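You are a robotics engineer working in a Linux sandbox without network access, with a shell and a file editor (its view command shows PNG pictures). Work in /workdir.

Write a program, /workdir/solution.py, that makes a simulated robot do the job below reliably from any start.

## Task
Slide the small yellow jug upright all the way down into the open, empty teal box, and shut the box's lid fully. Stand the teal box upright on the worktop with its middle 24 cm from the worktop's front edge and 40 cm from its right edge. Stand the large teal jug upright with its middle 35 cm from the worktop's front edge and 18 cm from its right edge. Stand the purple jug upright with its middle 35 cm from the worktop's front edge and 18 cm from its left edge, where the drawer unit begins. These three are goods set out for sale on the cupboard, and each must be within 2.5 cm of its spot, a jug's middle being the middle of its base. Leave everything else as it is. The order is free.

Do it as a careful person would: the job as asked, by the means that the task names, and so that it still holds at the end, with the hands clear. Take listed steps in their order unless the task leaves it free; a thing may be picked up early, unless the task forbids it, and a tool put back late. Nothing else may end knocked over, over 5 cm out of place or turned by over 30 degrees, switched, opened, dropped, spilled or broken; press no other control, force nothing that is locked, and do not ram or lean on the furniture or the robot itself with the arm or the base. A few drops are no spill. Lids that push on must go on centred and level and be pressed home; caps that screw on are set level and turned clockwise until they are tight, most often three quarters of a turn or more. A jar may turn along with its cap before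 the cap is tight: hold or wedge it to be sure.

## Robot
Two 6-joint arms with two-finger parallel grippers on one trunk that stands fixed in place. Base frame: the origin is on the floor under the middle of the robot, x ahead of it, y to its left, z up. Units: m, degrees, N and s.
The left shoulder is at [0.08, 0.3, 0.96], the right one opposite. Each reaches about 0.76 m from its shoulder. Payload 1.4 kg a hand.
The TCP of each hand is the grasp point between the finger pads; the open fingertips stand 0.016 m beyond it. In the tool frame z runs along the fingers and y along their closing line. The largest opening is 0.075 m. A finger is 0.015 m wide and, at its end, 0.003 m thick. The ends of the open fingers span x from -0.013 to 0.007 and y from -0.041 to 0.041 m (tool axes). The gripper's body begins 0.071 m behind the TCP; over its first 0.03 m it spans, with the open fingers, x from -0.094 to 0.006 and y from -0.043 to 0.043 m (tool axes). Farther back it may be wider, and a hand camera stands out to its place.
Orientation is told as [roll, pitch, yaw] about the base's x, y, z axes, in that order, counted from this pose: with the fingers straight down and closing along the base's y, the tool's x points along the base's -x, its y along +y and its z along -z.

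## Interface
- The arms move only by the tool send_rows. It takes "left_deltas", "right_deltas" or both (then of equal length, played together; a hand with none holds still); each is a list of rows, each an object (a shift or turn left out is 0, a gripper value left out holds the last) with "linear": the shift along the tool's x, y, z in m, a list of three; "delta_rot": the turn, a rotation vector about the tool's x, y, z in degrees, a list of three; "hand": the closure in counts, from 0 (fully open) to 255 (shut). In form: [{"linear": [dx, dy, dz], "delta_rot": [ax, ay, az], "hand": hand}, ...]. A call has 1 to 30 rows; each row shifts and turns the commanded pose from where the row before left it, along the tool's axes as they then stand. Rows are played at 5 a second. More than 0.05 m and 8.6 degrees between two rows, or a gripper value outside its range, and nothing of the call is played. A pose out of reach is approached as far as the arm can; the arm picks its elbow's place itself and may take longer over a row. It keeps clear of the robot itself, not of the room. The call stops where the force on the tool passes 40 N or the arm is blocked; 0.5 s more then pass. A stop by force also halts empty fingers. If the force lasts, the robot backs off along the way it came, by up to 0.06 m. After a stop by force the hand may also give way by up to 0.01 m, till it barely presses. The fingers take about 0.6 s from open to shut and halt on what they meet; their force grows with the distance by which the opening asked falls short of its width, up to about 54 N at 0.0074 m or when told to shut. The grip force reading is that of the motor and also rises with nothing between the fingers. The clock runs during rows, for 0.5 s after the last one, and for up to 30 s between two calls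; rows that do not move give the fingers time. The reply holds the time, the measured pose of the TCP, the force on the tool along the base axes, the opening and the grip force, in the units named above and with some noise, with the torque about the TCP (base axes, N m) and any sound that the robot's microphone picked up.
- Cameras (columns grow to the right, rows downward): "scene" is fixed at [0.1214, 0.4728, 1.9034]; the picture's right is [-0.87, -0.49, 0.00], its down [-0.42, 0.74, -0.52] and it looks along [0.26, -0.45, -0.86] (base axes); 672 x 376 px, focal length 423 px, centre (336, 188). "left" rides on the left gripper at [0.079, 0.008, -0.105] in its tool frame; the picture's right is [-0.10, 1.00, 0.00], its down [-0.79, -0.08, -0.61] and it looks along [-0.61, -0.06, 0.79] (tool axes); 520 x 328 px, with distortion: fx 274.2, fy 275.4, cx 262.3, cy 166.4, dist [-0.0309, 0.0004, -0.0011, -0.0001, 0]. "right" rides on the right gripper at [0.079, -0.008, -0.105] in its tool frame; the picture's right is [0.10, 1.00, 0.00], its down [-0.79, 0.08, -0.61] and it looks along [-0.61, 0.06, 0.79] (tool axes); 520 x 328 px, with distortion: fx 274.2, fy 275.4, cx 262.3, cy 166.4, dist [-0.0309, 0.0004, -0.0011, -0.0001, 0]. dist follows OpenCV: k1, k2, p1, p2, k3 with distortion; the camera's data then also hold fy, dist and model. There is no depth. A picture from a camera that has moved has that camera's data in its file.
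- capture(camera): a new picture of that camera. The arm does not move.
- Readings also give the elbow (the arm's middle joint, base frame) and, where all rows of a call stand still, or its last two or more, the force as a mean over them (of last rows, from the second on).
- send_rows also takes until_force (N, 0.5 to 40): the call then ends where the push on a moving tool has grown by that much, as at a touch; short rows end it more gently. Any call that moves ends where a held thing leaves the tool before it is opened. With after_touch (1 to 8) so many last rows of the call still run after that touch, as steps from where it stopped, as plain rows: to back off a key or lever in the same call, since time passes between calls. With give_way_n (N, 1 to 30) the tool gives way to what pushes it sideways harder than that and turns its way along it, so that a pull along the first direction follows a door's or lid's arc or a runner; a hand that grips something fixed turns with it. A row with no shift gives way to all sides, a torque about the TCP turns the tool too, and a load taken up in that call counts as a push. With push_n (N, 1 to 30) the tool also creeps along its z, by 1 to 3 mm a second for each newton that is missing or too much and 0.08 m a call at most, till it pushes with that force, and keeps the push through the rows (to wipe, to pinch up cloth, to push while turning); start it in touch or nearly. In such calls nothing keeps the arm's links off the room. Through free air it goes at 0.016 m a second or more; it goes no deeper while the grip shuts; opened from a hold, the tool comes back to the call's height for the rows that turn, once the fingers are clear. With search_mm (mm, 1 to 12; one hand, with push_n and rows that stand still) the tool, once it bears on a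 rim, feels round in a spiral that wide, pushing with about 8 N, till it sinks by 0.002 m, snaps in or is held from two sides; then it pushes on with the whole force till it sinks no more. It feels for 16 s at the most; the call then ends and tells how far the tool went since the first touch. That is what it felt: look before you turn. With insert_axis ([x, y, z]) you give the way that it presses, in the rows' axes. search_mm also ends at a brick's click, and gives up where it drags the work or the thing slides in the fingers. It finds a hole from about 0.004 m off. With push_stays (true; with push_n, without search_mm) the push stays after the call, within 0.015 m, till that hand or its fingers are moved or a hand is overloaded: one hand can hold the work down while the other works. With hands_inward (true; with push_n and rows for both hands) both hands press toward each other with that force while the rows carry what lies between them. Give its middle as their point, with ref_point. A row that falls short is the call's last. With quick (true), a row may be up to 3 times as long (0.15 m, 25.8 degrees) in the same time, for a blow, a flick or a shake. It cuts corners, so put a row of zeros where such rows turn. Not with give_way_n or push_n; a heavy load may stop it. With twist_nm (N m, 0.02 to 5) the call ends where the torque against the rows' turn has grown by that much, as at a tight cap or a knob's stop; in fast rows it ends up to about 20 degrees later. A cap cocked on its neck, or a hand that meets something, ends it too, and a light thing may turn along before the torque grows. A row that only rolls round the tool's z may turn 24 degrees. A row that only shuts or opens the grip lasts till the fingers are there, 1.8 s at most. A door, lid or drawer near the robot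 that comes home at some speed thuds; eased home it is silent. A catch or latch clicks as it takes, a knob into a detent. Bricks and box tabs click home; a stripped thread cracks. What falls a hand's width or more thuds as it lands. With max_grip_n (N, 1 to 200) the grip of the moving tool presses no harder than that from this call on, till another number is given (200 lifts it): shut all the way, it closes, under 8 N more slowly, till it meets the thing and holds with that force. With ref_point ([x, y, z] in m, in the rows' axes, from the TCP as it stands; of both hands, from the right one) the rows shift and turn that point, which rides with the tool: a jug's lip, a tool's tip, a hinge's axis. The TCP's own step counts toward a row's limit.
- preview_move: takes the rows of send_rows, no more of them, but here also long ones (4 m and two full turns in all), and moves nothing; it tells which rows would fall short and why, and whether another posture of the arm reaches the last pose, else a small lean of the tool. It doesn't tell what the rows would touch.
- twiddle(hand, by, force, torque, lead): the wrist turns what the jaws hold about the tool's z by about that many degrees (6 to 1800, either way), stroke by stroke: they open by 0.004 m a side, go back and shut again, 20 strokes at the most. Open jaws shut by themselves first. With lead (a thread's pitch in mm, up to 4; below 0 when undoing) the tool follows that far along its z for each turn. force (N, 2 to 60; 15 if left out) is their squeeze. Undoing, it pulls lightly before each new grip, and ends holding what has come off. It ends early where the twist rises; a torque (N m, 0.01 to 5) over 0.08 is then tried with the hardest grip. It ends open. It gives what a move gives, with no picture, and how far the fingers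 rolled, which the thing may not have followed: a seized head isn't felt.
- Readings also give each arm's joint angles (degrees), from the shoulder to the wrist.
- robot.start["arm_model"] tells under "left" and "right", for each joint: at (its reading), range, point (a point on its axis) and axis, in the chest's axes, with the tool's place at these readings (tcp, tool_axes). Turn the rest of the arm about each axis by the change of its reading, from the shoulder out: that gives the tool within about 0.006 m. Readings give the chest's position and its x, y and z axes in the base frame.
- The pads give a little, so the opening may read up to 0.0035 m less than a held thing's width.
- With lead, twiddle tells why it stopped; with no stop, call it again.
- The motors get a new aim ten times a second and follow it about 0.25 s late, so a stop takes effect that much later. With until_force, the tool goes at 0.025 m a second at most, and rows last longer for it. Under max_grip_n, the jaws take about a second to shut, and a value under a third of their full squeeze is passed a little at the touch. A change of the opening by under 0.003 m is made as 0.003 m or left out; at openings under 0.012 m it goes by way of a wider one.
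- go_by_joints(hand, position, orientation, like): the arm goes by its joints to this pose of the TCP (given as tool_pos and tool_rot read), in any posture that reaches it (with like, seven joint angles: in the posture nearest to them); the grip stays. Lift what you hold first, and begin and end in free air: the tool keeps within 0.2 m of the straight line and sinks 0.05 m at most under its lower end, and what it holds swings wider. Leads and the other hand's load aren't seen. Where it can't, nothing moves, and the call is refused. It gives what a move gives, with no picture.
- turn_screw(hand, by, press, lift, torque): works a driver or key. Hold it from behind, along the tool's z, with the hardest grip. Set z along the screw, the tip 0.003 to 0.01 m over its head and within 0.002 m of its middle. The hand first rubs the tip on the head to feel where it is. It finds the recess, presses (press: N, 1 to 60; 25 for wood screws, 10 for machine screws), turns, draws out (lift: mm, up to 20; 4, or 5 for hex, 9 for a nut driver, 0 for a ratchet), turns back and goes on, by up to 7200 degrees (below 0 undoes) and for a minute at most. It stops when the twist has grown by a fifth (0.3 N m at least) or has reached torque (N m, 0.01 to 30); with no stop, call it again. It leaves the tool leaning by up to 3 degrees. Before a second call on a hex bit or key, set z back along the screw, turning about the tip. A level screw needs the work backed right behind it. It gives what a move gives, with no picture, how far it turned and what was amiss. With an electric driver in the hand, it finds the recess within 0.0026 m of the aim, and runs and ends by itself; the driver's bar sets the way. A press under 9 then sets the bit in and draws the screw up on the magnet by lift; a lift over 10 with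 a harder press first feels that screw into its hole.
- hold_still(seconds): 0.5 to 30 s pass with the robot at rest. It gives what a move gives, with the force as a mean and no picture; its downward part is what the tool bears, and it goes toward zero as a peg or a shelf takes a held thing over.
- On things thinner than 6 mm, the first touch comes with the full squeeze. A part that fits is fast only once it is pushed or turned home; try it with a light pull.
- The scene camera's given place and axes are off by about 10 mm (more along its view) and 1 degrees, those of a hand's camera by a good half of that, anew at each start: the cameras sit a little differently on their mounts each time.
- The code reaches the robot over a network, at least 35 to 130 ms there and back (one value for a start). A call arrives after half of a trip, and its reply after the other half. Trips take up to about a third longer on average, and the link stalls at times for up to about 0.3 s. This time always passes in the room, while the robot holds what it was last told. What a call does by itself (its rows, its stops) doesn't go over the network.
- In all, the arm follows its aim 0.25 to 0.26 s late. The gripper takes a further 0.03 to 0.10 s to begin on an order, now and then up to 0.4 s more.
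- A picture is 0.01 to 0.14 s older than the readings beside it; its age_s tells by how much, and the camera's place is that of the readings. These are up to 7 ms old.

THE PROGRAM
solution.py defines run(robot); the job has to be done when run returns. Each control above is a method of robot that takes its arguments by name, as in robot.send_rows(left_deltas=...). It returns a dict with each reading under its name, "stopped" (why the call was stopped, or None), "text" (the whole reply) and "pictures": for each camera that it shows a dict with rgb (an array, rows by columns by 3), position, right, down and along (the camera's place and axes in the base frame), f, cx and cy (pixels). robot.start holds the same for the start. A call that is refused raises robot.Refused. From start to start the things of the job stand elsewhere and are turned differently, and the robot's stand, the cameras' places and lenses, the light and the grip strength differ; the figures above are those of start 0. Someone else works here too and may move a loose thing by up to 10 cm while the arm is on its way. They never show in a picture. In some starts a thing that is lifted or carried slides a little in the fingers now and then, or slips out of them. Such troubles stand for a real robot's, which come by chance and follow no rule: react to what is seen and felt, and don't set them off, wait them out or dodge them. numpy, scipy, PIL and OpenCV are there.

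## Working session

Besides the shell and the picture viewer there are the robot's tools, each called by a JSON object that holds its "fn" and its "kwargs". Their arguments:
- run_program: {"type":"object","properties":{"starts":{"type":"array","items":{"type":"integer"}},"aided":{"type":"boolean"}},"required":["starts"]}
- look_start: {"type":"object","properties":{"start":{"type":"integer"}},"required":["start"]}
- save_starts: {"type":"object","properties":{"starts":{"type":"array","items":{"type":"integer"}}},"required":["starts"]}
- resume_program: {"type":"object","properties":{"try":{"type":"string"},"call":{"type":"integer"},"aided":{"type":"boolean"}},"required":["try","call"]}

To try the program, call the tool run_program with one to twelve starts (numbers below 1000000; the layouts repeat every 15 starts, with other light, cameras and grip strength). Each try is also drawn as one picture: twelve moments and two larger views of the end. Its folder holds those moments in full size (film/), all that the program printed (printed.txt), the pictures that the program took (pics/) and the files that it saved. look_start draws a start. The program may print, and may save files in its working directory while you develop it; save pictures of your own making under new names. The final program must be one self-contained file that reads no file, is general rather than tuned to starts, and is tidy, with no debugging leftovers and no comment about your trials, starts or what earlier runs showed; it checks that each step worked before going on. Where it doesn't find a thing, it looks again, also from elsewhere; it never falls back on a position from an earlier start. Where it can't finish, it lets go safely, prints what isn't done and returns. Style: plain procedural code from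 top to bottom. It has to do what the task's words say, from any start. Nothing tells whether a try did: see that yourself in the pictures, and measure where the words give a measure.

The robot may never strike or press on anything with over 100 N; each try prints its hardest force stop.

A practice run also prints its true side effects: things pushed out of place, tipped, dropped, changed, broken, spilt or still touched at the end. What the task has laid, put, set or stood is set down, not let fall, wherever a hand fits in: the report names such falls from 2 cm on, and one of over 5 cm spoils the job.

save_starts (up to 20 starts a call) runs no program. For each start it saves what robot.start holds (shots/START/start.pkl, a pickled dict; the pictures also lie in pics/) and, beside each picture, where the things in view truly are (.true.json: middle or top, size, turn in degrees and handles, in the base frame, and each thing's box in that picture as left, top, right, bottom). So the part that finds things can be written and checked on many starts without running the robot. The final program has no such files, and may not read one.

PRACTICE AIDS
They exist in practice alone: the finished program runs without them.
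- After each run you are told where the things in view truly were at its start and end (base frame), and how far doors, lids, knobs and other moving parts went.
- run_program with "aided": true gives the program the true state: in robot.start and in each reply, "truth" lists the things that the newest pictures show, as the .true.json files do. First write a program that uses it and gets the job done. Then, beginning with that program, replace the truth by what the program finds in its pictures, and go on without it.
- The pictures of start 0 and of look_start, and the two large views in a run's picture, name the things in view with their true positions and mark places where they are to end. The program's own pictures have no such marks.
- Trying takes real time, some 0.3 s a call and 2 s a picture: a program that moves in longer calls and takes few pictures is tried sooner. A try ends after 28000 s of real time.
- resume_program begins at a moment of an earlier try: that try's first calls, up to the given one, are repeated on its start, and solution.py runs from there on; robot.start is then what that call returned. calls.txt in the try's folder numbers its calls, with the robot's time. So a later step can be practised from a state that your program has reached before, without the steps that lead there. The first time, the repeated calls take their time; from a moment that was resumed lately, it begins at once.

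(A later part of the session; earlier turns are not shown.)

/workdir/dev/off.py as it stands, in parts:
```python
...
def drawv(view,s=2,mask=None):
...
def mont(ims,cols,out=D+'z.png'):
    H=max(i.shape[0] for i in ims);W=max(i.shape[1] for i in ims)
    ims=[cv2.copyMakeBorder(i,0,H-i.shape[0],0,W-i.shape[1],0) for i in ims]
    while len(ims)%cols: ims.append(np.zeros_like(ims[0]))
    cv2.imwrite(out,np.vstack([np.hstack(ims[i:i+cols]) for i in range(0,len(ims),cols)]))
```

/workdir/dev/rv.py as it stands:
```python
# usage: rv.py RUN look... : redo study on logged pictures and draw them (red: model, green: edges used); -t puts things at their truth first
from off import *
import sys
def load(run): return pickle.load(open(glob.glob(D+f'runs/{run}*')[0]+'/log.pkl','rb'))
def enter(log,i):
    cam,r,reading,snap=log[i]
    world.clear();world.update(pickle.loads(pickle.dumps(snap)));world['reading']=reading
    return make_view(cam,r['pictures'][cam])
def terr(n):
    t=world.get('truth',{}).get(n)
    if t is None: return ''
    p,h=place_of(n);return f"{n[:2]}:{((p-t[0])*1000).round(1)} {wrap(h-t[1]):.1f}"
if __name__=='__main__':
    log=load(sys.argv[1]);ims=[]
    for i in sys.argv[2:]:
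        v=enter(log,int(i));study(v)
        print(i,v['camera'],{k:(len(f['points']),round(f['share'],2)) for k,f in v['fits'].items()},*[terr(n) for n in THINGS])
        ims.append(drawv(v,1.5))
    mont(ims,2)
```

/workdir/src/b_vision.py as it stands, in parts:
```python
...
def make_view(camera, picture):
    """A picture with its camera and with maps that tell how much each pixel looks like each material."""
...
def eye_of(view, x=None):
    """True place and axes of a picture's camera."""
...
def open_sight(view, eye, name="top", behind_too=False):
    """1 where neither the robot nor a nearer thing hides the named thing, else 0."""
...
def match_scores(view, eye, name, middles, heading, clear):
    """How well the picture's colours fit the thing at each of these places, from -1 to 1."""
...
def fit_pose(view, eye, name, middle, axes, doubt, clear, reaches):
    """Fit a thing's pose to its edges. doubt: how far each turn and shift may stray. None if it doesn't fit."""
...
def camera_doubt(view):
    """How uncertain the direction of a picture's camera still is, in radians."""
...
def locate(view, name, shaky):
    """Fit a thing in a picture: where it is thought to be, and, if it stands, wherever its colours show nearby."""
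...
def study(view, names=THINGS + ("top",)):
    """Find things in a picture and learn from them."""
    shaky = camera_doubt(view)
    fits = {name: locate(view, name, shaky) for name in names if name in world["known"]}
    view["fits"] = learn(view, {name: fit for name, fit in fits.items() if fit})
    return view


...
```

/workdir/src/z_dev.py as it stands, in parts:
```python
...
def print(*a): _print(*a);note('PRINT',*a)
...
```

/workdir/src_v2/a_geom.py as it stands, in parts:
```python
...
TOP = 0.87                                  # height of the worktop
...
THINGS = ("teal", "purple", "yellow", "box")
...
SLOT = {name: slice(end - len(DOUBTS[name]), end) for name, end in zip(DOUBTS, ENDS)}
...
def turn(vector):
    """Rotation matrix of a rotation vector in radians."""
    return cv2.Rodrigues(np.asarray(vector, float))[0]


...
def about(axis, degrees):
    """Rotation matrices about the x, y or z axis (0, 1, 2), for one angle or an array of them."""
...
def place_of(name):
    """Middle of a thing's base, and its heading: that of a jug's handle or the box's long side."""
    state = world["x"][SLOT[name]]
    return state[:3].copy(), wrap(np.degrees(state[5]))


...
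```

```bash
cd /workdir; for s in 100 101 102 103 104 105; do echo == $s; tail -1 runs/015_start$s/log.txt; grep -B12 -A3 'g6[6-9]\.[0-9]/0 ' runs/015_start$s/log.txt | head -17 | cut -c1-170; done; ls runs/015_start100 runs/015_start100/film
```

```text
== 100
real 476.13441348075867
  #101 t148 r4 (0.428,-0.125,1.218,1.0,55.6) F4,4,3 g62.6/56  S-0.4,-2.0,-0.1,-3.8,0.9,-0.4
  #102 t149 r4 (0.427,-0.129,1.222,0.9,56.8) F5,4,3 g62.6/56  S-0.2,-2.0,-0.6,-3.5,1.3,-0.5
LOOK 29 l te56/86 ye50/72 bo72/87 to25/100 | ye(0.445,-0.127,1.076,-179,t6) T:ye(0.444,-0.119,1.067,-178,t7) T:yl(0.435,-0.119,1.221,-178,t7)
LOOK 30 r ye43/77 | ye(0.450,-0.129,1.077,-179,t9) T:ye(0.444,-0.120,1.067,-178,t7)
LOOK 31 s te93/99 pu61/69 bo65/96 to83/99 |
  #106 t152 r4 (0.427,-0.130,1.235,0.9,56.4) F-3,-1,-10 g62.6/56  S-0.3,-0.1,-2.1,-1.8,0.6,0.3
  #107 t154 r4 (0.430,-0.127,1.225,0.5,54.3) F-4,-4,-12 g62.6/55  S-0.4,-0.7,-0.9,-2.6,0.4,-0.0
  #108 t156 r10 (0.449,-0.125,1.180,0.6,53.2) F3,3,2 g62.6/56  S-0.2,-2.0,-0.2,-3.4,0.5,-0.4
  #109 t160 r14 (0.465,-0.127,1.067,0.9,47.8) F5,3,-1 g62.6/56  S-0.2,-2.0,-0.5,-2.8,0.2,0.1
  #110 t162 r11 (0.479,-0.127,1.040,0.8,41.7) F-1,0,-3 g62.6/56  S-0.1,-0.3,-0.7,-1.7,0.1,0.3
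  #111 t163 r1 (0.478,-0.127,1.040,0.8,41.6) F2,1,2 g62.6/56  S-0.0,-0.0,-0.0,-0.1,-0.0,0.0
  #112 t169 r3 (0.478,-0.128,1.041,1.0,41.5) F-3,-1,-1 g65.8/0  S0.0,-0.1,0.2,-0.3,-0.1,0.4
  #113 t171 r8 (0.473,-0.128,1.095,0.8,41.9) F-4,-4,-4 g69.5/0  S0.2,0.0,0.5,-0.1,0.3,0.1
  #114 t174 l11 (0.243,0.299,1.121,-12.1,33.2) F-0,-2,-2 g75.0/0  S0.7,-0.2,0.2,0.4,0.6,0.7
  #115 t177 r12 (0.242,-0.298,1.120,12.0,33.4) F-0,3,1 g69.5/0  S-1.4,0.1,0.2,0.7,-1.1,-1.1
  #116 t179 r3 (0.241,-0.299,1.119,11.7,33.0) F-0,2,-0 g75.0/0  S-0.8,0.1,0.2,0.2,-0.7,-0.9
LOOK 32 r te59/63 pu38/90 bo70/83 to58/100 | T:ye(0.479,-0.119,0.873,-175,t0) T:bo(0.455,-0.120,0.870,0,t0) T:yl(0.479,-0.118,1.018,-175,t0) T:lid=133.1
== 101
real 427.26980113983154
LOOK 25 l te29/57 ye32/89 bo74/81 to27/100 | ye(0.437,-0.376,0.877,-168,t2) T:ye(0.439,-0.379,0.878,-166,t1)
  #97 t141 r27 (0.435,-0.127,1.239,0.4,59.7) F-5,-2,-9 g62.6/55  S-0.2,0.5,-3.0,-2.8,0.7,-0.2
  #98 t142 r1 (0.444,-0.127,1.236,-0.7,59.6) F0,1,-2 g62.6/55  S-0.3,0.1,-2.2,-2.8,1.0,-0.4
LOOK 26 l ye58/85 bo76/87 to33/100 | ye(0.458,-0.121,1.087,-179,t5) T:ye(0.449,-0.123,1.079,-176,t5) T:yl(0.442,-0.124,1.231,-176,t5)
LOOK 27 r ye38/79 | T:yl(0.443,-0.124,1.231,-176,t5)
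LOOK 28 s te86/91 pu37/95 ye52/79 bo23/82 to86/95 |
  #102 t145 r4 (0.449,-0.129,1.220,-1.1,58.1) F4,3,4 g62.6/55  S-0.2,-1.1,-2.0,-2.6,0.6,-0.1
  #103 t146 r4 (0.448,-0.130,1.224,-0.8,58.3) F0,2,-4 g62.6/55  S0.2,-1.9,-1.2,-2.9,1.0,0.1
  #104 t148 r9 (0.455,-0.130,1.191,-0.8,58.7) F2,3,1 g62.6/55  S-0.0,-1.9,-0.2,-3.9,1.0,-0.2
  #105 t152 r15 (0.471,-0.131,1.070,-1.1,55.0) F5,6,1 g62.6/54  S0.0,-1.9,-0.3,-3.5,0.7,-0.1
  #106 t155 r11 (0.483,-0.128,1.045,-0.6,49.3) F-3,1,-1 g62.6/55  S-0.5,-0.0,-0.8,-2.2,0.0,0.1
  #107 t156 r1 (0.483,-0.128,1.045,-0.4,49.2) F-1,1,2 g62.6/55  S-0.0,0.0,-0.1,-0.0,0.2,0.1
  #108 t157 r3 (0.484,-0.128,1.049,-0.5,49.9) F0,1,3 g68.8/0  S-0.0,0.2,0.2,0.2,-0.1,0.1
  #109 t159 r8 (0.476,-0.129,1.097,-0.4,49.3) F-3,-3,-3 g69.7/0  S0.4,0.3,-0.4,0.3,0.6,0.2
  #110 t162 l11 (0.244,0.300,1.120,-12.4,33.7) F3,-3,3 g74.7/0  S-0.2,0.3,-0.6,0.8,-0.1,-0.3
  #111 t165 r13 (0.241,-0.301,1.117,11.8,32.5) F1,2,-2 g69.7/0  S-0.0,0.1,-1.0,0.7,-0.3,0.1
  #112 t167 r3 (0.241,-0.302,1.116,11.6,32.3) F0,2,-3 g74.7/0  S0.4,0.2,-1.0,0.5,0.0,-0.0
== 102
real 460.1254630088806
LOOK 25 l te34/71 ye36/100 bo77/80 to33/100 |
  #99 t148 r30 (0.415,-0.114,1.240,3.8,59.0) F-3,-2,-7 g62.7/54 
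  #100 t149 r2 (0.433,-0.123,1.237,1.4,59.0) F-3,-1,-8 g62.7/54  S-0.3,-0.1,-2.1,-2.9,0.4,-0.3
  #101 t150 r1 (0.438,-0.124,1.233,0.4,58.8) F-6,-5,-13 g62.7/54  S-0.5,-0.2,-1.9,-2.8,0.8,-0.3
LOOK 26 l ye55/79 bo82/89 to39/100 | ye(0.451,-0.119,1.084,3,t3) T:ye(0.447,-0.118,1.079,3,t4) T:yl(0.441,-0.117,1.228,3,t4)
LOOK 27 r ye43/80 | ye(0.456,-0.123,1.085,3,t7)
LOOK 28 s te90/96 pu78/83 bo64/91 to81/95 |
  #105 t153 r4 (0.444,-0.129,1.229,-0.1,57.1) F1,1,-1 g62.7/54  S-0.5,0.4,-2.9,-1.4,0.1,0.1
  #106 t155 r9 (0.446,-0.126,1.182,0.2,54.7) F-2,1,-5 g62.7/54  S-0.3,-1.4,-1.3,-2.7,0.4,0.2
  #107 t159 r14 (0.437,-0.127,1.072,0.2,52.0) F3,3,-1 g62.7/54  S-0.3,-1.7,-0.6,-3.1,0.6,0.1
  #108 t162 r11 (0.451,-0.127,1.044,0.1,46.8) F-4,-1,-4 g62.7/54  S-0.6,0.4,-1.2,-1.6,-0.1,0.1
  #109 t162 r1 (0.450,-0.126,1.044,0.2,46.6) F-4,-3,-3 g62.7/54  S-0.2,-0.1,0.1,-0.3,0.0,-0.1
  #110 t164 r3 (0.450,-0.126,1.045,0.2,46.8) F-2,-1,-1 g66.6/0  S-0.2,-0.0,0.3,-0.3,-0.1,0.0
  #111 t166 r8 (0.444,-0.128,1.097,0.1,47.1) F-3,-3,-3 g69.7/0  S0.2,0.5,-0.6,0.6,0.3,0.1
  #112 t169 l11 (0.245,0.300,1.122,-12.2,33.8) F1,-3,3 g75.0/0  S0.2,0.1,-0.3,0.9,0.5,0.4
  #113 t172 r12 (0.242,-0.298,1.121,11.7,32.9) F0,3,-1 g69.7/0  S-1.1,0.0,-0.1,0.7,-0.8,-1.1
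  #114 t173 r3 (0.241,-0.298,1.121,11.9,32.9) F1,1,1 g74.6/0  S-0.7,0.1,-0.1,0.5,-0.4,-0.6
== 103
real 475.87160420417786
LOOK 33 l ye53/83 bo88/92 to33/100 | ye(0.496,-0.112,1.091,176,t9) T:ye(0.487,-0.111,1.077,175,t9) T:yl(0.476,-0.112,1.234,175,t9)
LOOK 34 r ye35/80 |
LOOK 35 s te88/94 pu53/58 bo54/96 to52/91 |
  #113 t162 r4 (0.477,-0.122,1.225,-4.4,64.4) F5,4,3 g62.9/59  S-0.2,-1.1,-1.7,-3.1,0.9,-0.2
  #114 t163 r1 (0.474,-0.125,1.228,-4.9,64.7) F2,1,-2 g62.9/58  S0.1,-1.6,-1.2,-3.4,1.4,-0.1
LOOK 36 l ye51/73 bo86/93 to33/100 | ye(0.504,-0.124,1.080,176,t10) T:ye(0.493,-0.121,1.066,174,t10) T:yl(0.481,-0.120,1.223,174,t10)
LOOK 37 r ye35/80 |
LOOK 38 s te88/94 pu53/58 bo58/100 to52/91 |
  #118 t167 r9 (0.490,-0.126,1.192,-5.5,64.9) F4,4,1 g62.9/59  S-0.3,-1.5,-1.2,-3.4,0.6,-0.2
  #119 t171 r16 (0.518,-0.129,1.072,-5.3,54.9) F5,4,0 g62.9/59  S-0.2,-2.3,-0.1,-3.5,0.2,0.1
  #120 t173 r11 (0.529,-0.129,1.045,-4.9,49.0) F-6,-1,-5 g62.9/59  S-0.4,-0.2,-1.4,-1.6,-0.0,0.4
  #121 t174 r1 (0.528,-0.128,1.045,-4.7,48.8) F6,4,5 g62.9/59  S-0.1,-0.1,0.2,-0.3,0.1,0.1
  #122 t176 r3 (0.529,-0.128,1.046,-4.8,49.2) F2,1,2 g67.0/0  S-0.2,-0.0,0.2,-0.0,-0.2,0.1
  #123 t178 r8 (0.522,-0.130,1.100,-4.9,49.2) F-5,-3,-4 g69.8/0  S0.2,0.0,0.4,-0.2,0.1,0.1
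  #124 t181 l11 (0.245,0.301,1.123,-12.5,33.5) F2,-2,0 g74.7/0  S-0.2,0.0,-0.0,0.4,0.2,-0.2
  #125 t184 r14 (0.241,-0.298,1.120,11.7,33.2) F-0,3,-2 g69.8/0  S-1.1,0.1,0.3,0.4,-0.9,-1.0
  #126 t185 r3 (0.241,-0.298,1.120,11.7,33.2) F1,0,2 g74.7/0  S-1.0,0.2,0.2,0.4,-0.7,-0.9
== 104
real 497.00741624832153
LOOK 30 r ye36/77 |
LOOK 31 s te88/94 pu72/78 bo40/51 to69/95 |
  #108 t158 r4 (0.467,-0.131,1.235,-4.7,66.0) F-5,-3,-10 g62.8/59  S0.3,0.1,-2.3,-2.4,1.1,0.3
  #109 t160 r4 (0.470,-0.124,1.228,-4.7,64.8) F-0,-0,-3 g62.8/58  S0.2,0.2,-2.4,-2.5,1.0,0.3
LOOK 32 l ye51/74 bo77/89 to30/100 | ye(0.502,-0.129,1.084,177,t10) T:ye(0.487,-0.123,1.068,178,t11) T:yl(0.474,-0.121,1.226,178,t11)
LOOK 33 r ye37/80 |
LOOK 34 s te88/94 pu71/77 bo43/53 to69/95 |
  #113 t162 r1 (0.472,-0.122,1.226,-4.6,64.2) F1,2,0 g62.8/58  S0.2,0.2,-2.5,-2.5,1.1,0.5
  #114 t165 r10 (0.493,-0.119,1.183,-4.8,63.1) F3,4,1 g62.8/58  S-0.0,-1.8,-0.1,-4.5,0.8,-0.1
  #115 t169 r15 (0.514,-0.125,1.067,-4.4,54.4) F4,3,-1 g62.8/58  S-0.1,-1.8,-0.5,-3.4,0.6,0.4
  #116 t171 r10 (0.528,-0.126,1.044,-4.6,48.7) F-6,-2,-6 g62.8/59  S-0.2,0.2,-1.5,-1.6,0.2,0.6
  #117 t172 r1 (0.527,-0.125,1.044,-4.5,48.6) F-1,0,-1 g62.8/58  S-0.1,-0.0,0.0,-0.2,0.0,0.0
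  #118 t175 r3 (0.527,-0.125,1.045,-4.4,48.9) F-0,-0,0 g66.8/0  S-0.3,0.2,-0.0,-0.1,-0.3,0.2
  #119 t177 r8 (0.521,-0.127,1.098,-4.3,48.8) F-5,-4,-4 g69.8/0  S0.4,0.4,-0.1,0.1,0.8,0.3
  #120 t180 l11 (0.246,0.298,1.119,-12.1,33.4) F2,-2,4 g75.0/0  S1.1,-0.3,-0.2,1.0,0.9,1.0
  #121 t183 r14 (0.242,-0.302,1.120,11.7,32.5) F0,1,0 g69.8/0  S0.7,-0.2,0.3,0.0,0.4,0.5
  #122 t185 r3 (0.241,-0.302,1.120,11.7,32.7) F1,-0,2 g74.7/0  S0.5,0.2,0.1,0.1,0.2,0.4
== 105
real 441.3309807777405
  #92 t139 r27 (0.418,-0.132,1.238,5.6,57.7) F-6,-2,-13 g62.6/54  S-0.1,-0.4,-1.1,-3.6,0.6,-0.1
  #93 t140 r1 (0.423,-0.135,1.234,4.5,57.5) F-6,-3,-14 g62.6/54  S-0.1,-0.1,-1.3,-3.6,0.8,-0.2
LOOK 26 l ye58/91 bo86/91 to30/100 | ye(0.444,-0.129,1.089,-176,t7) T:ye(0.435,-0.134,1.078,-176,t7) T:yl(0.426,-0.134,1.232,-176,t7)
LOOK 27 r ye40/77 |
LOOK 28 s te82/87 pu56/81 ye50/83 to71/71 |
  #97 t143 r4 (0.429,-0.133,1.221,4.4,56.4) F3,2,2 g62.6/54  S-0.1,-1.1,-0.9,-3.5,0.9,0.1
  #98 t144 r1 (0.426,-0.133,1.225,4.4,56.8) F-0,0,-4 g62.6/54  S-0.0,-1.8,-0.2,-3.5,0.9,0.2
  #99 t145 r1 (0.424,-0.135,1.227,4.3,57.2) F3,2,2 g62.6/54  S0.0,-1.9,0.2,-3.5,1.0,0.3
  #100 t148 r10 (0.437,-0.135,1.185,3.8,56.7) F4,1,1 g62.6/54  S-0.1,-1.2,-0.7,-3.5,0.5,-0.1
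  #101 t151 r15 (0.461,-0.132,1.067,4.2,50.0) F3,3,-1 g62.6/54  S-0.2,-1.9,-0.3,-3.3,0.0,0.1
  #102 t154 r10 (0.470,-0.130,1.042,4.5,44.4) F-5,-1,-4 g62.6/54  S-0.5,0.4,-1.4,-1.7,-0.1,0.1
  #103 t155 r1 (0.469,-0.129,1.041,4.6,44.3) F-1,-0,0 g62.6/54  S-0.2,-0.0,0.0,-0.1,-0.0,-0.0
  #104 t160 r3 (0.469,-0.130,1.043,4.6,44.4) F-1,-1,-0 g66.4/0  S-0.2,0.1,0.2,-0.4,-0.2,0.1
  #105 t162 r8 (0.463,-0.132,1.095,4.6,44.8) F-3,-3,-4 g69.6/0  S0.3,0.7,-0.8,0.7,0.4,0.3
  #106 t165 l11 (0.245,0.300,1.123,-12.3,33.8) F-1,2,-2 g75.0/0  S-0.3,-0.1,0.2,0.2,-0.2,-0.4
  #107 t168 r12 (0.241,-0.301,1.121,11.9,32.6) F0,2,-1 g69.6/0  S0.4,-0.1,0.1,0.2,0.1,0.4
  #108 t169 r3 (0.241,-0.301,1.121,11.9,32.5) F0,1,-0 g74.6/0  S0.3,-0.0,0.0,0.1,0.1,0.4
runs/015_start100:
calls.txt
film
film.png
log.pkl
log.txt
pics
printed.txt
solution.py

runs/015_start100/film:
00_0s.png
01_15s.png
02_44s.png
03_60s.png
04_87s.png
05_108s.png
06_145s.png
07_159s.png
08_189s.png
09_213s.png
10_254s.png
11_268s.png
```

```bash
cd /workdir/dev; cat > lu.py <<'EOF'
# line-up errors of the held jug against the box, redone on logged pictures
from rv import *
from scipy.optimize import least_squares
def true_jug(tr):
    d={o['name']:o for o in tr}
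    if 'small vacuum jug' not in d or 'small jug lid' not in d: return None
    j,l=d['small vacuum jug'],d['small jug lid']
    v=np.array(l['centre'])-j['centre']
    f=lambda w:turn([*w,0])@about(2,j['yaw'])@[-0.0165,0,0.070]-v
    w=least_squares(f,[0,0]).x;A=turn([*w,0])
    return np.array(l['centre'])-0.145*A[:,2],A
def runs(args):
    for a in args:
        for r in sorted(glob.glob(D+f'runs/{a}*')): yield r,pickle.load(open(r+'/log.pkl','rb'))
if __name__=='__main__':
  for r,log in runs(sys.argv[1:]):
    for i,(cam,rep,reading,snap) in enumerate(log):
        if 'yellow' in snap['held'] and cam=='left' and snap['x'][SLOT['yellow']][2]>1.0 and i+2<len(log):
            tr=[o for k in range(3) for o in log[i+k][1]['truth']];t=true_jug(tr)
            if t is None: continue
            b=[o for o in tr if o['name']=='small jug box'][0];bp=np.array([*b['centre'][:2],TOP])
            def show(): return f"{((place_of('yellow')[0]-t[0])*1000).round()} rel{((place_of('yellow')[0]-place_of('box')[0]-t[0]+bp)*1000).round()}"
            v=enter(log,i);out=[show()];true_rel=((t[0]-bp)@about(2,b['yaw']+180)*1000).round()
            for k in range(3):
                c,rr=log[i+k][:2];v=study(make_view(c,rr['pictures'][c]));out.append(c[0]+('+' if 'yellow' in v['fits'] else '-')+show())
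            print(r[-12:],i,'true',true_rel,*out)
EOF
OMP_NUM_THREADS=1 python3 lu.py 014 015 | sed 's/\. /, /g; s/  */ /g; s/\.\]/]/g'
```

```text
s/014_start2 42 true [ 0, 3, 215] [-4, -3, -4] rel[-1, -1, -4] l+[-1, -2, -0] rel[ 1, 0, -0] r+[ 1, -3, 0] rel[ 4, -2, 0] s-[ 2, -3, 0] rel[ 3, -2, 0]Traceback (most recent call last):
  File "/workdir/dev/lu.py", line 21, in <module>
    b=[o for o in tr if o['name']=='small jug box'][0];bp=np.array([*b['centre'][:2],TOP])
                                                                     ~^^^^^^^^^^
KeyError: 'centre'
```

```bash
cd /workdir/dev; python3 - <<'EOF'
import pickle,glob
for r in sorted(glob.glob('../runs/015*')):
    log=pickle.load(open(r+'/log.pkl','rb'))
    odd=[(i,o) for i,l in enumerate(log) for o in l[1].get('truth',[]) if 'centre' not in o and 'jug' in o['name']]
    print(r,len(log),len(odd),str(odd[:1])[:400])
EOF
```

```text
../runs/015_start100 48 7 [(19, {'name': 'small jug box', 'top': [0.454, -0.121, 0.873], 'size': [0.141, 0.099], 'yaw': -180.0})]
../runs/015_start101 45 8 [(19, {'name': 'small jug box', 'top': [0.453, -0.126, 0.873], 'size': [0.141, 0.099], 'yaw': 179.0})]
../runs/015_start102 45 4 [(19, {'name': 'small jug box', 'top': [0.451, -0.124, 0.873], 'size': [0.141, 0.099], 'yaw': 180.0})]
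../runs/015_start103 55 8 [(19, {'name': 'small jug box', 'top': [0.506, -0.122, 0.873], 'size': [0.141, 0.099], 'yaw': 174.0})]
../runs/015_start104 51 8 [(19, {'name': 'small jug box', 'top': [0.502, -0.122, 0.873], 'size': [0.141, 0.099], 'yaw': 175.0})]
../runs/015_start105 45 9 [(19, {'name': 'small jug box', 'top': [0.446, -0.133, 0.873], 'size': [0.141, 0.099], 'yaw': -176.0})]
```

```bash
cd /workdir/dev; sed -i "s/if o\['name'\]=='small jug box'\]\[0\]/if o['name']=='small jug box' and 'centre' in o][0]/" lu.py; OMP_NUM_THREADS=1 python3 lu.py 015 | sed 's/\. /, /g; s/  */ /g; s/\.\]/]/g; s/\[ /[/g'
```

```text
015_start100 26 true [-2, 9, 224] [-8, -9, -4] rel[-0, -3, -4] l+[-9, -7, -0] rel[-1, 0, -0] r+[-8, -8, -0] rel[-0, -0, -0] s-[-8, -8, -0] rel[-0, -1, -0]
015_start100 29 true [0, -1, 207] [-8, -5, -1] rel[-0, 2, -1] l+[-9, -5, -1] rel[-1, 2, -1] r+[-4, -7, -0] rel[3, -1, -0] s-[-4, -8, -0] rel[3, -1, -0]
015_start101 26 true [3, 4, 217] [1, -2, -2] rel[-2, -1, -2] l+[2, 0, 0] rel[-0, 2, -0] r+[3, -1, 0] rel[0, 1, 0] s+[2, -2, 0] rel[-0, -0, 0]
015_start102 26 true [1, 5, 213] [-1, -3, 1] rel[-1, -2, 1] l+[-1, 0, 1] rel[-1, 3, 1] r+[4, -4, 1] rel[4, -0, 1] s-[4, -4, 1] rel[4, -1, 1]
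015_start103 33 true [-8, 10, 221] [-2, -6, 0] rel[1, -6, 0] l+[-3, -1, -0] rel[0, 1, -0] r+[-3, -2, 0] rel[1, 0, 0] s-[-3, -2, 0] rel[1, 0, 0]
015_start103 36 true [0, 1, 210] [-3, -2, -0] rel[1, -0, -0] l+[-2, -2, -1] rel[2, -0, -1] r+[-2, -3, -1] rel[2, -1, -1] s-[-2, -3, -1] rel[2, -1, -1]
015_start104 26 true [2, 7, 217] [-2, -5, 0] rel[-2, -2, 0] l+[0, -4, -0] rel[1, -0, -0] r+[0, -4, -0] rel[1, -0, 0] s+[-4, 5, -2] rel[-4, 10, -2]
015_start104 29 true [5, -8, 212] [-4, 4, -3] rel[-3, 8, -3] l+[1, -4, -2] rel[1, -1, -2] r+[1, -4, -2] rel[1, -0, -1] s-[1, -4, -2] rel[1, -0, -1]
015_start104 32 true [-0, -2, 214] [-1, -1, -1] rel[-1, 2, -1] l+[1, -5, -0] rel[1, -2, 0] r+[0, -4, -0] rel[0, -1, 0] s-[0, -4, -0] rel[0, -1, 0]
015_start105 26 true [-1, -1, 218] [-3, 4, -2] rel[-1, 2, -2] l+[-2, 5, 0] rel[-0, 3, 0] r+[-1, 4, 1] rel[1, 2, 0] s+[-0, 4, 1] rel[1, 1, 0]
```

```bash
cd /workdir; grep -B8 -A8 'PRINT Trouble' runs/015_start103/log.txt | cut -c1-200; for s in 100 101 102 103 104 105; do grep -h '^LOOK' runs/015_start$s/log.txt | awk '{print $3,$4,$5,$6,$7}' | grep -v '^s' | sed 's/|.*//' | tail -n +15 | tr '\n' ';' | sed 's/to[0-9]*\/[0-9]*//g' | cut -c1-700; echo; done
```

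```text
LOOK 20 s te87/93 pu55/60 bo61/94 to54/95 |
  #80 t115 l11 (0.346,0.051,1.144,-47.8,41.9) F-2,3,-4 g74.7/0  S0.0,0.1,-0.0,-0.4,0.4,0.3
LOOK 21 l te22/55 ye47/90 bo82/87 to27/100 |
  #82 t118 r8 (0.363,-0.414,1.044,15.0,41.8) F-2,3,-1 g74.7/0  S-0.3,0.6,-0.4,-0.2,-0.6,-0.5
LOOK 22 r te64/91 ye62/73 bo48/96 to25/100 |
  #84 t120 r7 (0.460,-0.394,1.045,15.2,54.1) F2,-2,3 g74.7/0  S0.1,0.5,-0.4,-0.2,-0.3,0.1
LOOK 23 r te50/91 to21/100 | te(0.769,-0.276,0.870,-168,t0)
LOOK 24 s te86/91 pu54/59 bo60/92 to55/96 |
PRINT Trouble: the yellow jug is not to be seen from close by.
  #88 t124 l11 (0.243,0.300,1.122,-12.1,33.8) F1,-2,-1 g74.7/0  S0.2,0.1,-0.0,0.5,0.4,0.4
  #89 t126 r10 (0.243,-0.298,1.119,12.3,32.5) F-1,-3,-4 g74.7/0  S-0.4,-0.3,-0.4,0.7,-0.2,-0.2
LOOK 25 s te87/93 pu54/59 bo60/92 to55/98 |
LOOK 26 l pu62/78 ye36/97 bo90/89 to37/100 |
LOOK 27 r te57/75 pu42/91 ye56/80 bo62/89 to49/100 |
  #93 t131 l11 (0.344,0.055,1.139,-47.7,41.1) F-2,1,-1 g74.7/0  S0.1,0.9,-1.1,-0.1,0.7,0.5
LOOK 28 l ye42/100 bo83/84 to28/100 |
  #95 t134 r8 (0.362,-0.417,1.046,14.5,42.2) F1,1,1 g74.7/0  S-0.3,0.8,-0.4,0.1,-0.5,-0.5
r te48/59 pu45/88 ye86/91 bo70/100;r te32/71 pu88/94 ye68/72 bo67/96;r te30/45 pu59/87 ye34/55 bo46/73;r te61/65 pu38/90 ye77/86 bo71/97;l te46/98 bo41/91  ;l bo27/100 ;l pu68/86 bo68/88  ;l te55/80 ye25/74 bo77/86 ;r te56/82 ye75/80 bo68/97 ;r te40/73 ye41/67  ;r ye47/87  ;l te51/75 ye26/72 bo71/82 ;l te55/83 ye57/89 bo75/87 ;r ye42/78 ;l te56/86 ye50/72 bo72/87 ;r ye43/77 ;r te59/63 pu38/90 bo70/83 ;l bo33/89  ;l bo28/100  ;l te23/100 pu68/85 bo48/91 ;r te64/82 bo57/95  ;r te61/72 pu22/96 bo35/100 ;l pu60/73 bo44/96 ;l pu67/81 bo30/97 ;l te25/100 pu81/86 bo47/87 ;l te25/100 pu83/88 bo49/91 ;r te64/68 pu38/69 bo52/95 ;

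r te46/82 pu49/84 ye74/79 bo53/88;r te43/81 ye64/74 bo49/96 ;r te45/80 ye31/53  ;r te40/77 pu46/88 ye66/77 bo60/91;l te29/85 bo38/81  ;l bo25/93 ;l pu83/88 bo80/90  ;l te32/63 ye39/93 bo81/87 ;r te50/91 ye70/80 bo39/98 ;r te41/82 ye36/63  ;r ye39/81  ;l te29/57 ye32/89 bo74/81 ;l ye58/85 bo76/87  ;r ye38/79 ;r te44/77 pu45/90 bo64/90 ;r bo43/91  ;r bo30/100  ;r te44/76 pu46/90 bo66/89 ;r te77/83 bo57/95  ;r te35/66 bo34/100  ;l pu63/77 bo61/94  ;l pu67/82 bo36/86  ;l te30/70 pu74/79 bo49/84 ;l te32/70 pu74/79 bo49/84 ;r te48/83 bo43/90  ;

r pu69/73 ye71/95 bo52/87 ;r te62/89 ye77/82  ;r te53/82 ye51/81  ;r te26/87 pu73/78 ye75/85 bo53/90;l te50/100 pu25/96 bo40/89 ;l bo22/100 ;l te22/71 pu85/90 bo61/85 ;l te35/71 ye46/96 bo81/84 ;r te48/69 ye73/78 bo42/91 ;r te40/61 ye39/64  ;r ye45/88  ;l te34/71 ye36/100 bo77/80 ;l ye55/79 bo82/89  ;r ye43/80 ;r te37/86 pu74/79 bo65/86 ;r pu59/77 bo54/93  ;r pu41/84 bo32/100  ;r te36/86 pu68/72 bo90/95 ;r te78/88 pu44/83 bo60/95 ;r te39/66 pu71/76 bo39/100 ;l pu66/70 ;l pu71/83  ;l pu76/81 bo55/90  ;l pu75/80 bo55/90  ;r te37/90 bo61/94  ;

r te59/76 pu43/91 ye83/88 bo51/98;r te31/100 ye66/74 bo59/98 ;r te48/80 ye32/58 ;r te66/79 pu39/93 ye55/81 bo49/98;l te33/97 pu25/93 bo44/90 ;l bo24/100 ;l pu66/82 ye31/100 bo91/92 ;l te22/55 ye47/90 bo82/87 ;r te64/91 ye62/73 bo48/96 ;r te50/91  ;l pu62/78 ye36/97 bo90/89 ;r te57/75 pu42/91 ye56/80 bo62/89;l ye42/100 bo83/84  ;r te64/96 ye64/76 bo42/95 ;r te49/91 ye37/65  ;r te38/83 ye38/86  ;l te26/57 ye33/97 bo81/83 ;l ye53/83 bo88/92  ;r ye35/80 ;l ye51/73 bo86/93  ;r ye35/80 ;r te60/74 pu42/91 bo63/90 ;r bo51/98  ;r bo29/100  ;r te56/70 pu42/91 bo51/88 ;r te66/74 bo50/91  ;r te34/83 bo39/95  ;l pu69/73 bo57/86 ;l pu76/81 bo34/87 ;l te25/96 pu77/82 bo45/80 ;l te25/96 pu77/82 bo45/79 ;r t

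r te76/81 pu71/76 ye77/82 bo55/92;r te31/97 pu25/100 ye47/53 bo25/56;r pu32/97 ye36/63  ;r te76/81 pu72/77 ye57/81 bo54/92;l pu50/69 ye30/94 bo61/97 ;l bo38/100 ;l pu69/87 ye36/95 bo86/83 ;l te27/54 ye47/89 bo69/72 ;r te66/93 ye67/77 bo39/100 ;r te54/82 ye38/67  ;r ye39/85  ;l te25/50 ye40/85 bo65/69 ;l ye51/75 bo78/87  ;r ye37/80 ;l ye52/73 bo76/87  ;r ye36/77 ;l ye51/74 bo77/89  ;r ye37/80 ;r te76/81 pu76/81 bo62/89 ;r pu42/91 bo56/100  ;r bo22/100  ;r te78/83 pu72/77 bo55/96 ;r te79/88 pu40/77 bo55/93 ;r te32/91 pu39/74 bo34/103 ;l te51/76 pu75/80 bo55/95 ;l te38/73 pu72/83 bo53/85 ;l te22/69 pu74/79 bo43/78 ;l te23/72 pu73/78 bo43/77 ;r te76/81 bo39/100  ;

r te83/88 pu51/71 ye48/98 bo86/95;r te41/98 pu36/90 ye68/72 bo62/100;r te45/69 ye29/52 bo31/97 ;r te86/91 pu54/72 ye71/86 bo86/92;l te61/84 pu33/73 bo55/87 ;l bo28/100 ;l te45/69 pu83/88 bo63/84 ;l te27/57 ye45/90 bo85/87 ;r te67/91 ye68/76 bo54/98 ;r te48/83 ye39/66  ;r te36/86 ye46/87 ;l te26/55 ye32/73 bo82/84 ;l ye58/91 bo86/91  ;r ye40/77 ;r te84/89 pu54/77 bo70/90 ;r bo52/83  ;r bo28/100  ;r te81/86 pu49/79 bo56/93 ;r te63/83 pu43/91 bo57/95 ;r te33/67 pu48/69 bo44/98 ;l pu58/67 bo38/100  ;l pu72/83  ;l te47/72 pu85/90 bo55/89 ;l te46/71 pu83/88 bo55/89 ;r te82/87 pu27/51 bo55/96 ;
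```

```bash
cd /workdir/dev; OMP_NUM_THREADS=1 python3 rv.py 015_start103 23 30 2>&1 | tail -3; cp ../z.png ../z1.png;  OMP_NUM_THREADS=1 python3 - <<'EOF'
from rv import *
ims=[]
for run,i in (('015_start105',14),('015_start105',16),('015_start104',15),('015_start104',18)):
    log=load(run);v=enter(log,i);study(v);print(run,i,{k:(len(f['points']),round(f['share'],2)) for k,f in v['fits'].items()},*[terr(n) for n in THINGS]);ims.append(drawv(v,1.5))
mont(ims,2);cv2.imwrite('../z.png',np.vstack([cv2.imread('../z1.png'),cv2.imread('../z.png')]))
EOF
```

```text
23 right {'teal': (50, np.float64(0.91)), 'top': (21, np.float64(1.0))} te:[-0.3 -1.  -0.1] 3.0 pu:[-4.2  0.4  0.1] 0.0 ye:[-1.5 -2.3  0.2] 1.0 bo:[-2.3 -0.8  0. ] 1.0
30 right {'teal': (49, np.float64(0.91)), 'yellow': (37, np.float64(0.65)), 'top': (22, np.float64(1.0))} te:[-0.3 -1.  -0.2] 3.0 pu:[-4.   0.8  0.1] 0.0 ye:[-1.4 -1.9  0.3] 1.0 bo:[-2.4 -0.4  0. ] 1.0
015_start105 14 {'teal': (45, np.float64(0.69)), 'yellow': (29, np.float64(0.52)), 'box': (31, np.float64(0.97))} te:[ 0.5  2.8 -0.1] 0.0 pu:[-0.3  5.  -0.1] 3.0 ye:[-0.8  3.1  0. ] 2.0 bo:[-0.7  3.6 -0. ] -0.0
015_start105 16 {'teal': (84, np.float64(0.89)), 'purple': (49, np.float64(0.72)), 'yellow': (69, np.float64(0.73)), 'top': (88, np.float64(0.89))} te:[ 0.2  3.  -0.1] 18.0 pu:[-0.6  5.  -0.1] 3.0 ye:[-0.8  2.6  0. ] 4.2 bo:[-1.1  4.2  0. ] 0.1
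015_start104 15 {'teal': (76, np.float64(0.81)), 'purple': (72, np.float64(0.77)), 'yellow': (57, np.float64(0.81)), 'box': (54, np.float64(0.92)), 'top': (52, np.float64(0.98))} te:[ 1.7 -3.9  0. ] 0.0 pu:[ 1.1 -1.5 -0. ] 0.0 ye:[ 0.8 -4.1 -0. ] -1.5 bo:[ 0.8 -2.5 -0.1] 0.1
015_start104 18 {'box': (38, np.float64(1.0))} te:[ 1.6 -4.  -0. ] 0.0 pu:[ 0.6 -1.6  0. ] 0.0 ye:[-0.3 -4.3  0. ] -1.0 bo:[ 0.5 -1.6 -0.1] -0.1Traceback (most recent call last):
  File "<stdin>", line 5, in <module>
    return _nx.concatenate(arrs, 0, dtype=dtype, casting=casting)
           ~~~~~~~~~~~~~~~^^^^^^^^^^^^^^^^^^^^^^^^^^^^^^^^^^^^^^^
ValueError: all the input array dimensions except for the concatenation axis must match exactly, but along dimension 1, the array at index 0 has size 1560 and the array at index 1 has size 2016
```

View /workdir/z.png

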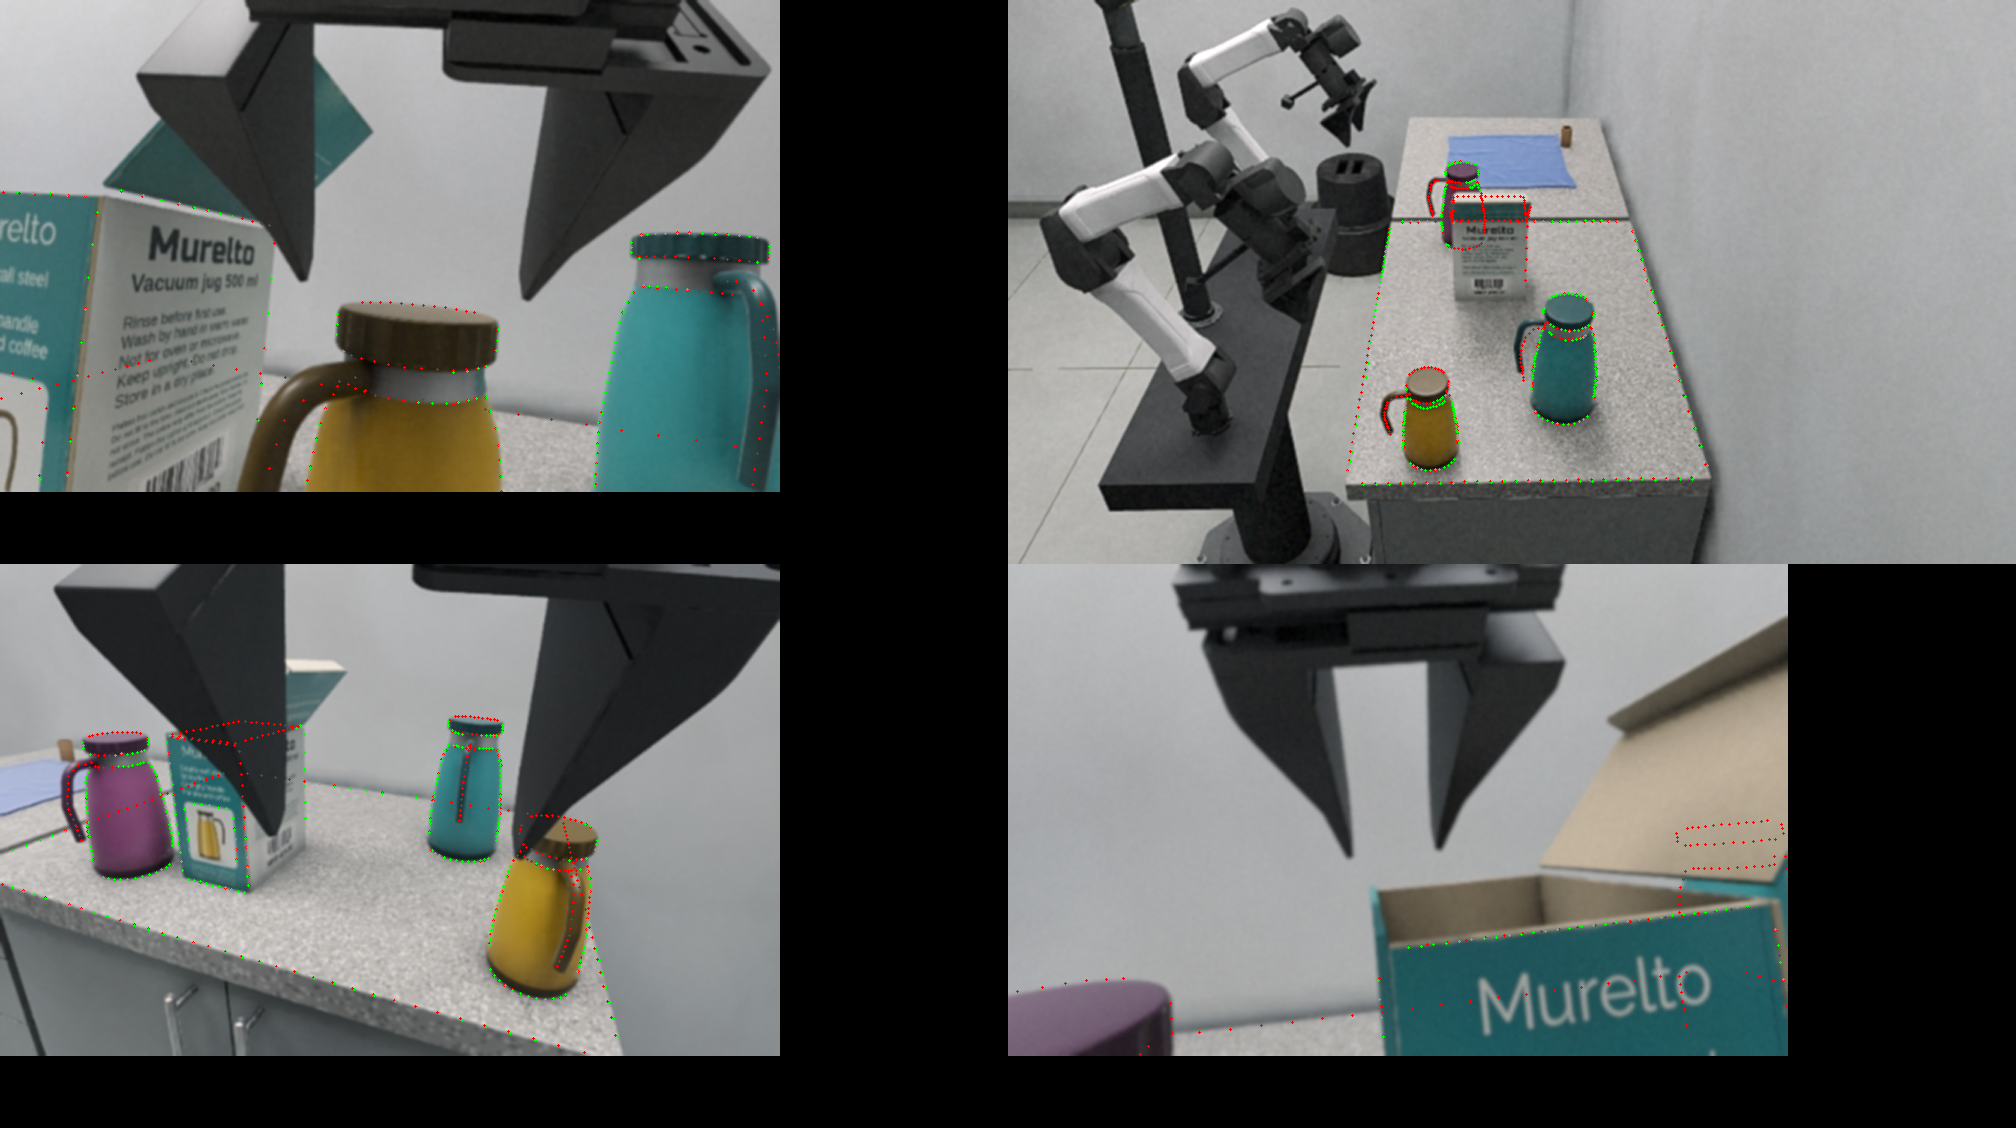

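```bash
cd /workdir/dev; OMP_NUM_THREADS=1 python3 - <<'EOF'
from rv import *
log=load('015_start103')
for i in (23,30):
    v=enter(log,i);eye=eye_of(v);clear=open_sight(v,eye,'yellow');m,h=place_of('yellow')
    print(match_scores(v,eye,'yellow',m[None],0,clear))
    f=fit_pose(v,eye,'yellow',m,np.eye(3),np.array([.01,.01,1e-4,.02,.02,.004]),clear,(24,15,4,3,3));print(f and (len(f['points']),f['share'],f['middle']-m))
    f=locate(v,'yellow',camera_doubt(v));print(f and (len(f['points']),f['share'],f['middle']-m))
EOF
cp ../z1.png ../z.png
```

```text
[0.0829]
(35, np.float64(0.6363636363636364), array([0.0005, 0.002 , 0.0008]))
None
[0.1061]
(37, np.float64(0.6491228070175439), array([-0.0005,  0.0014,  0.0003]))
(37, np.float64(0.6491228070175439), array([-0.0005,  0.0014,  0.0003]))
```

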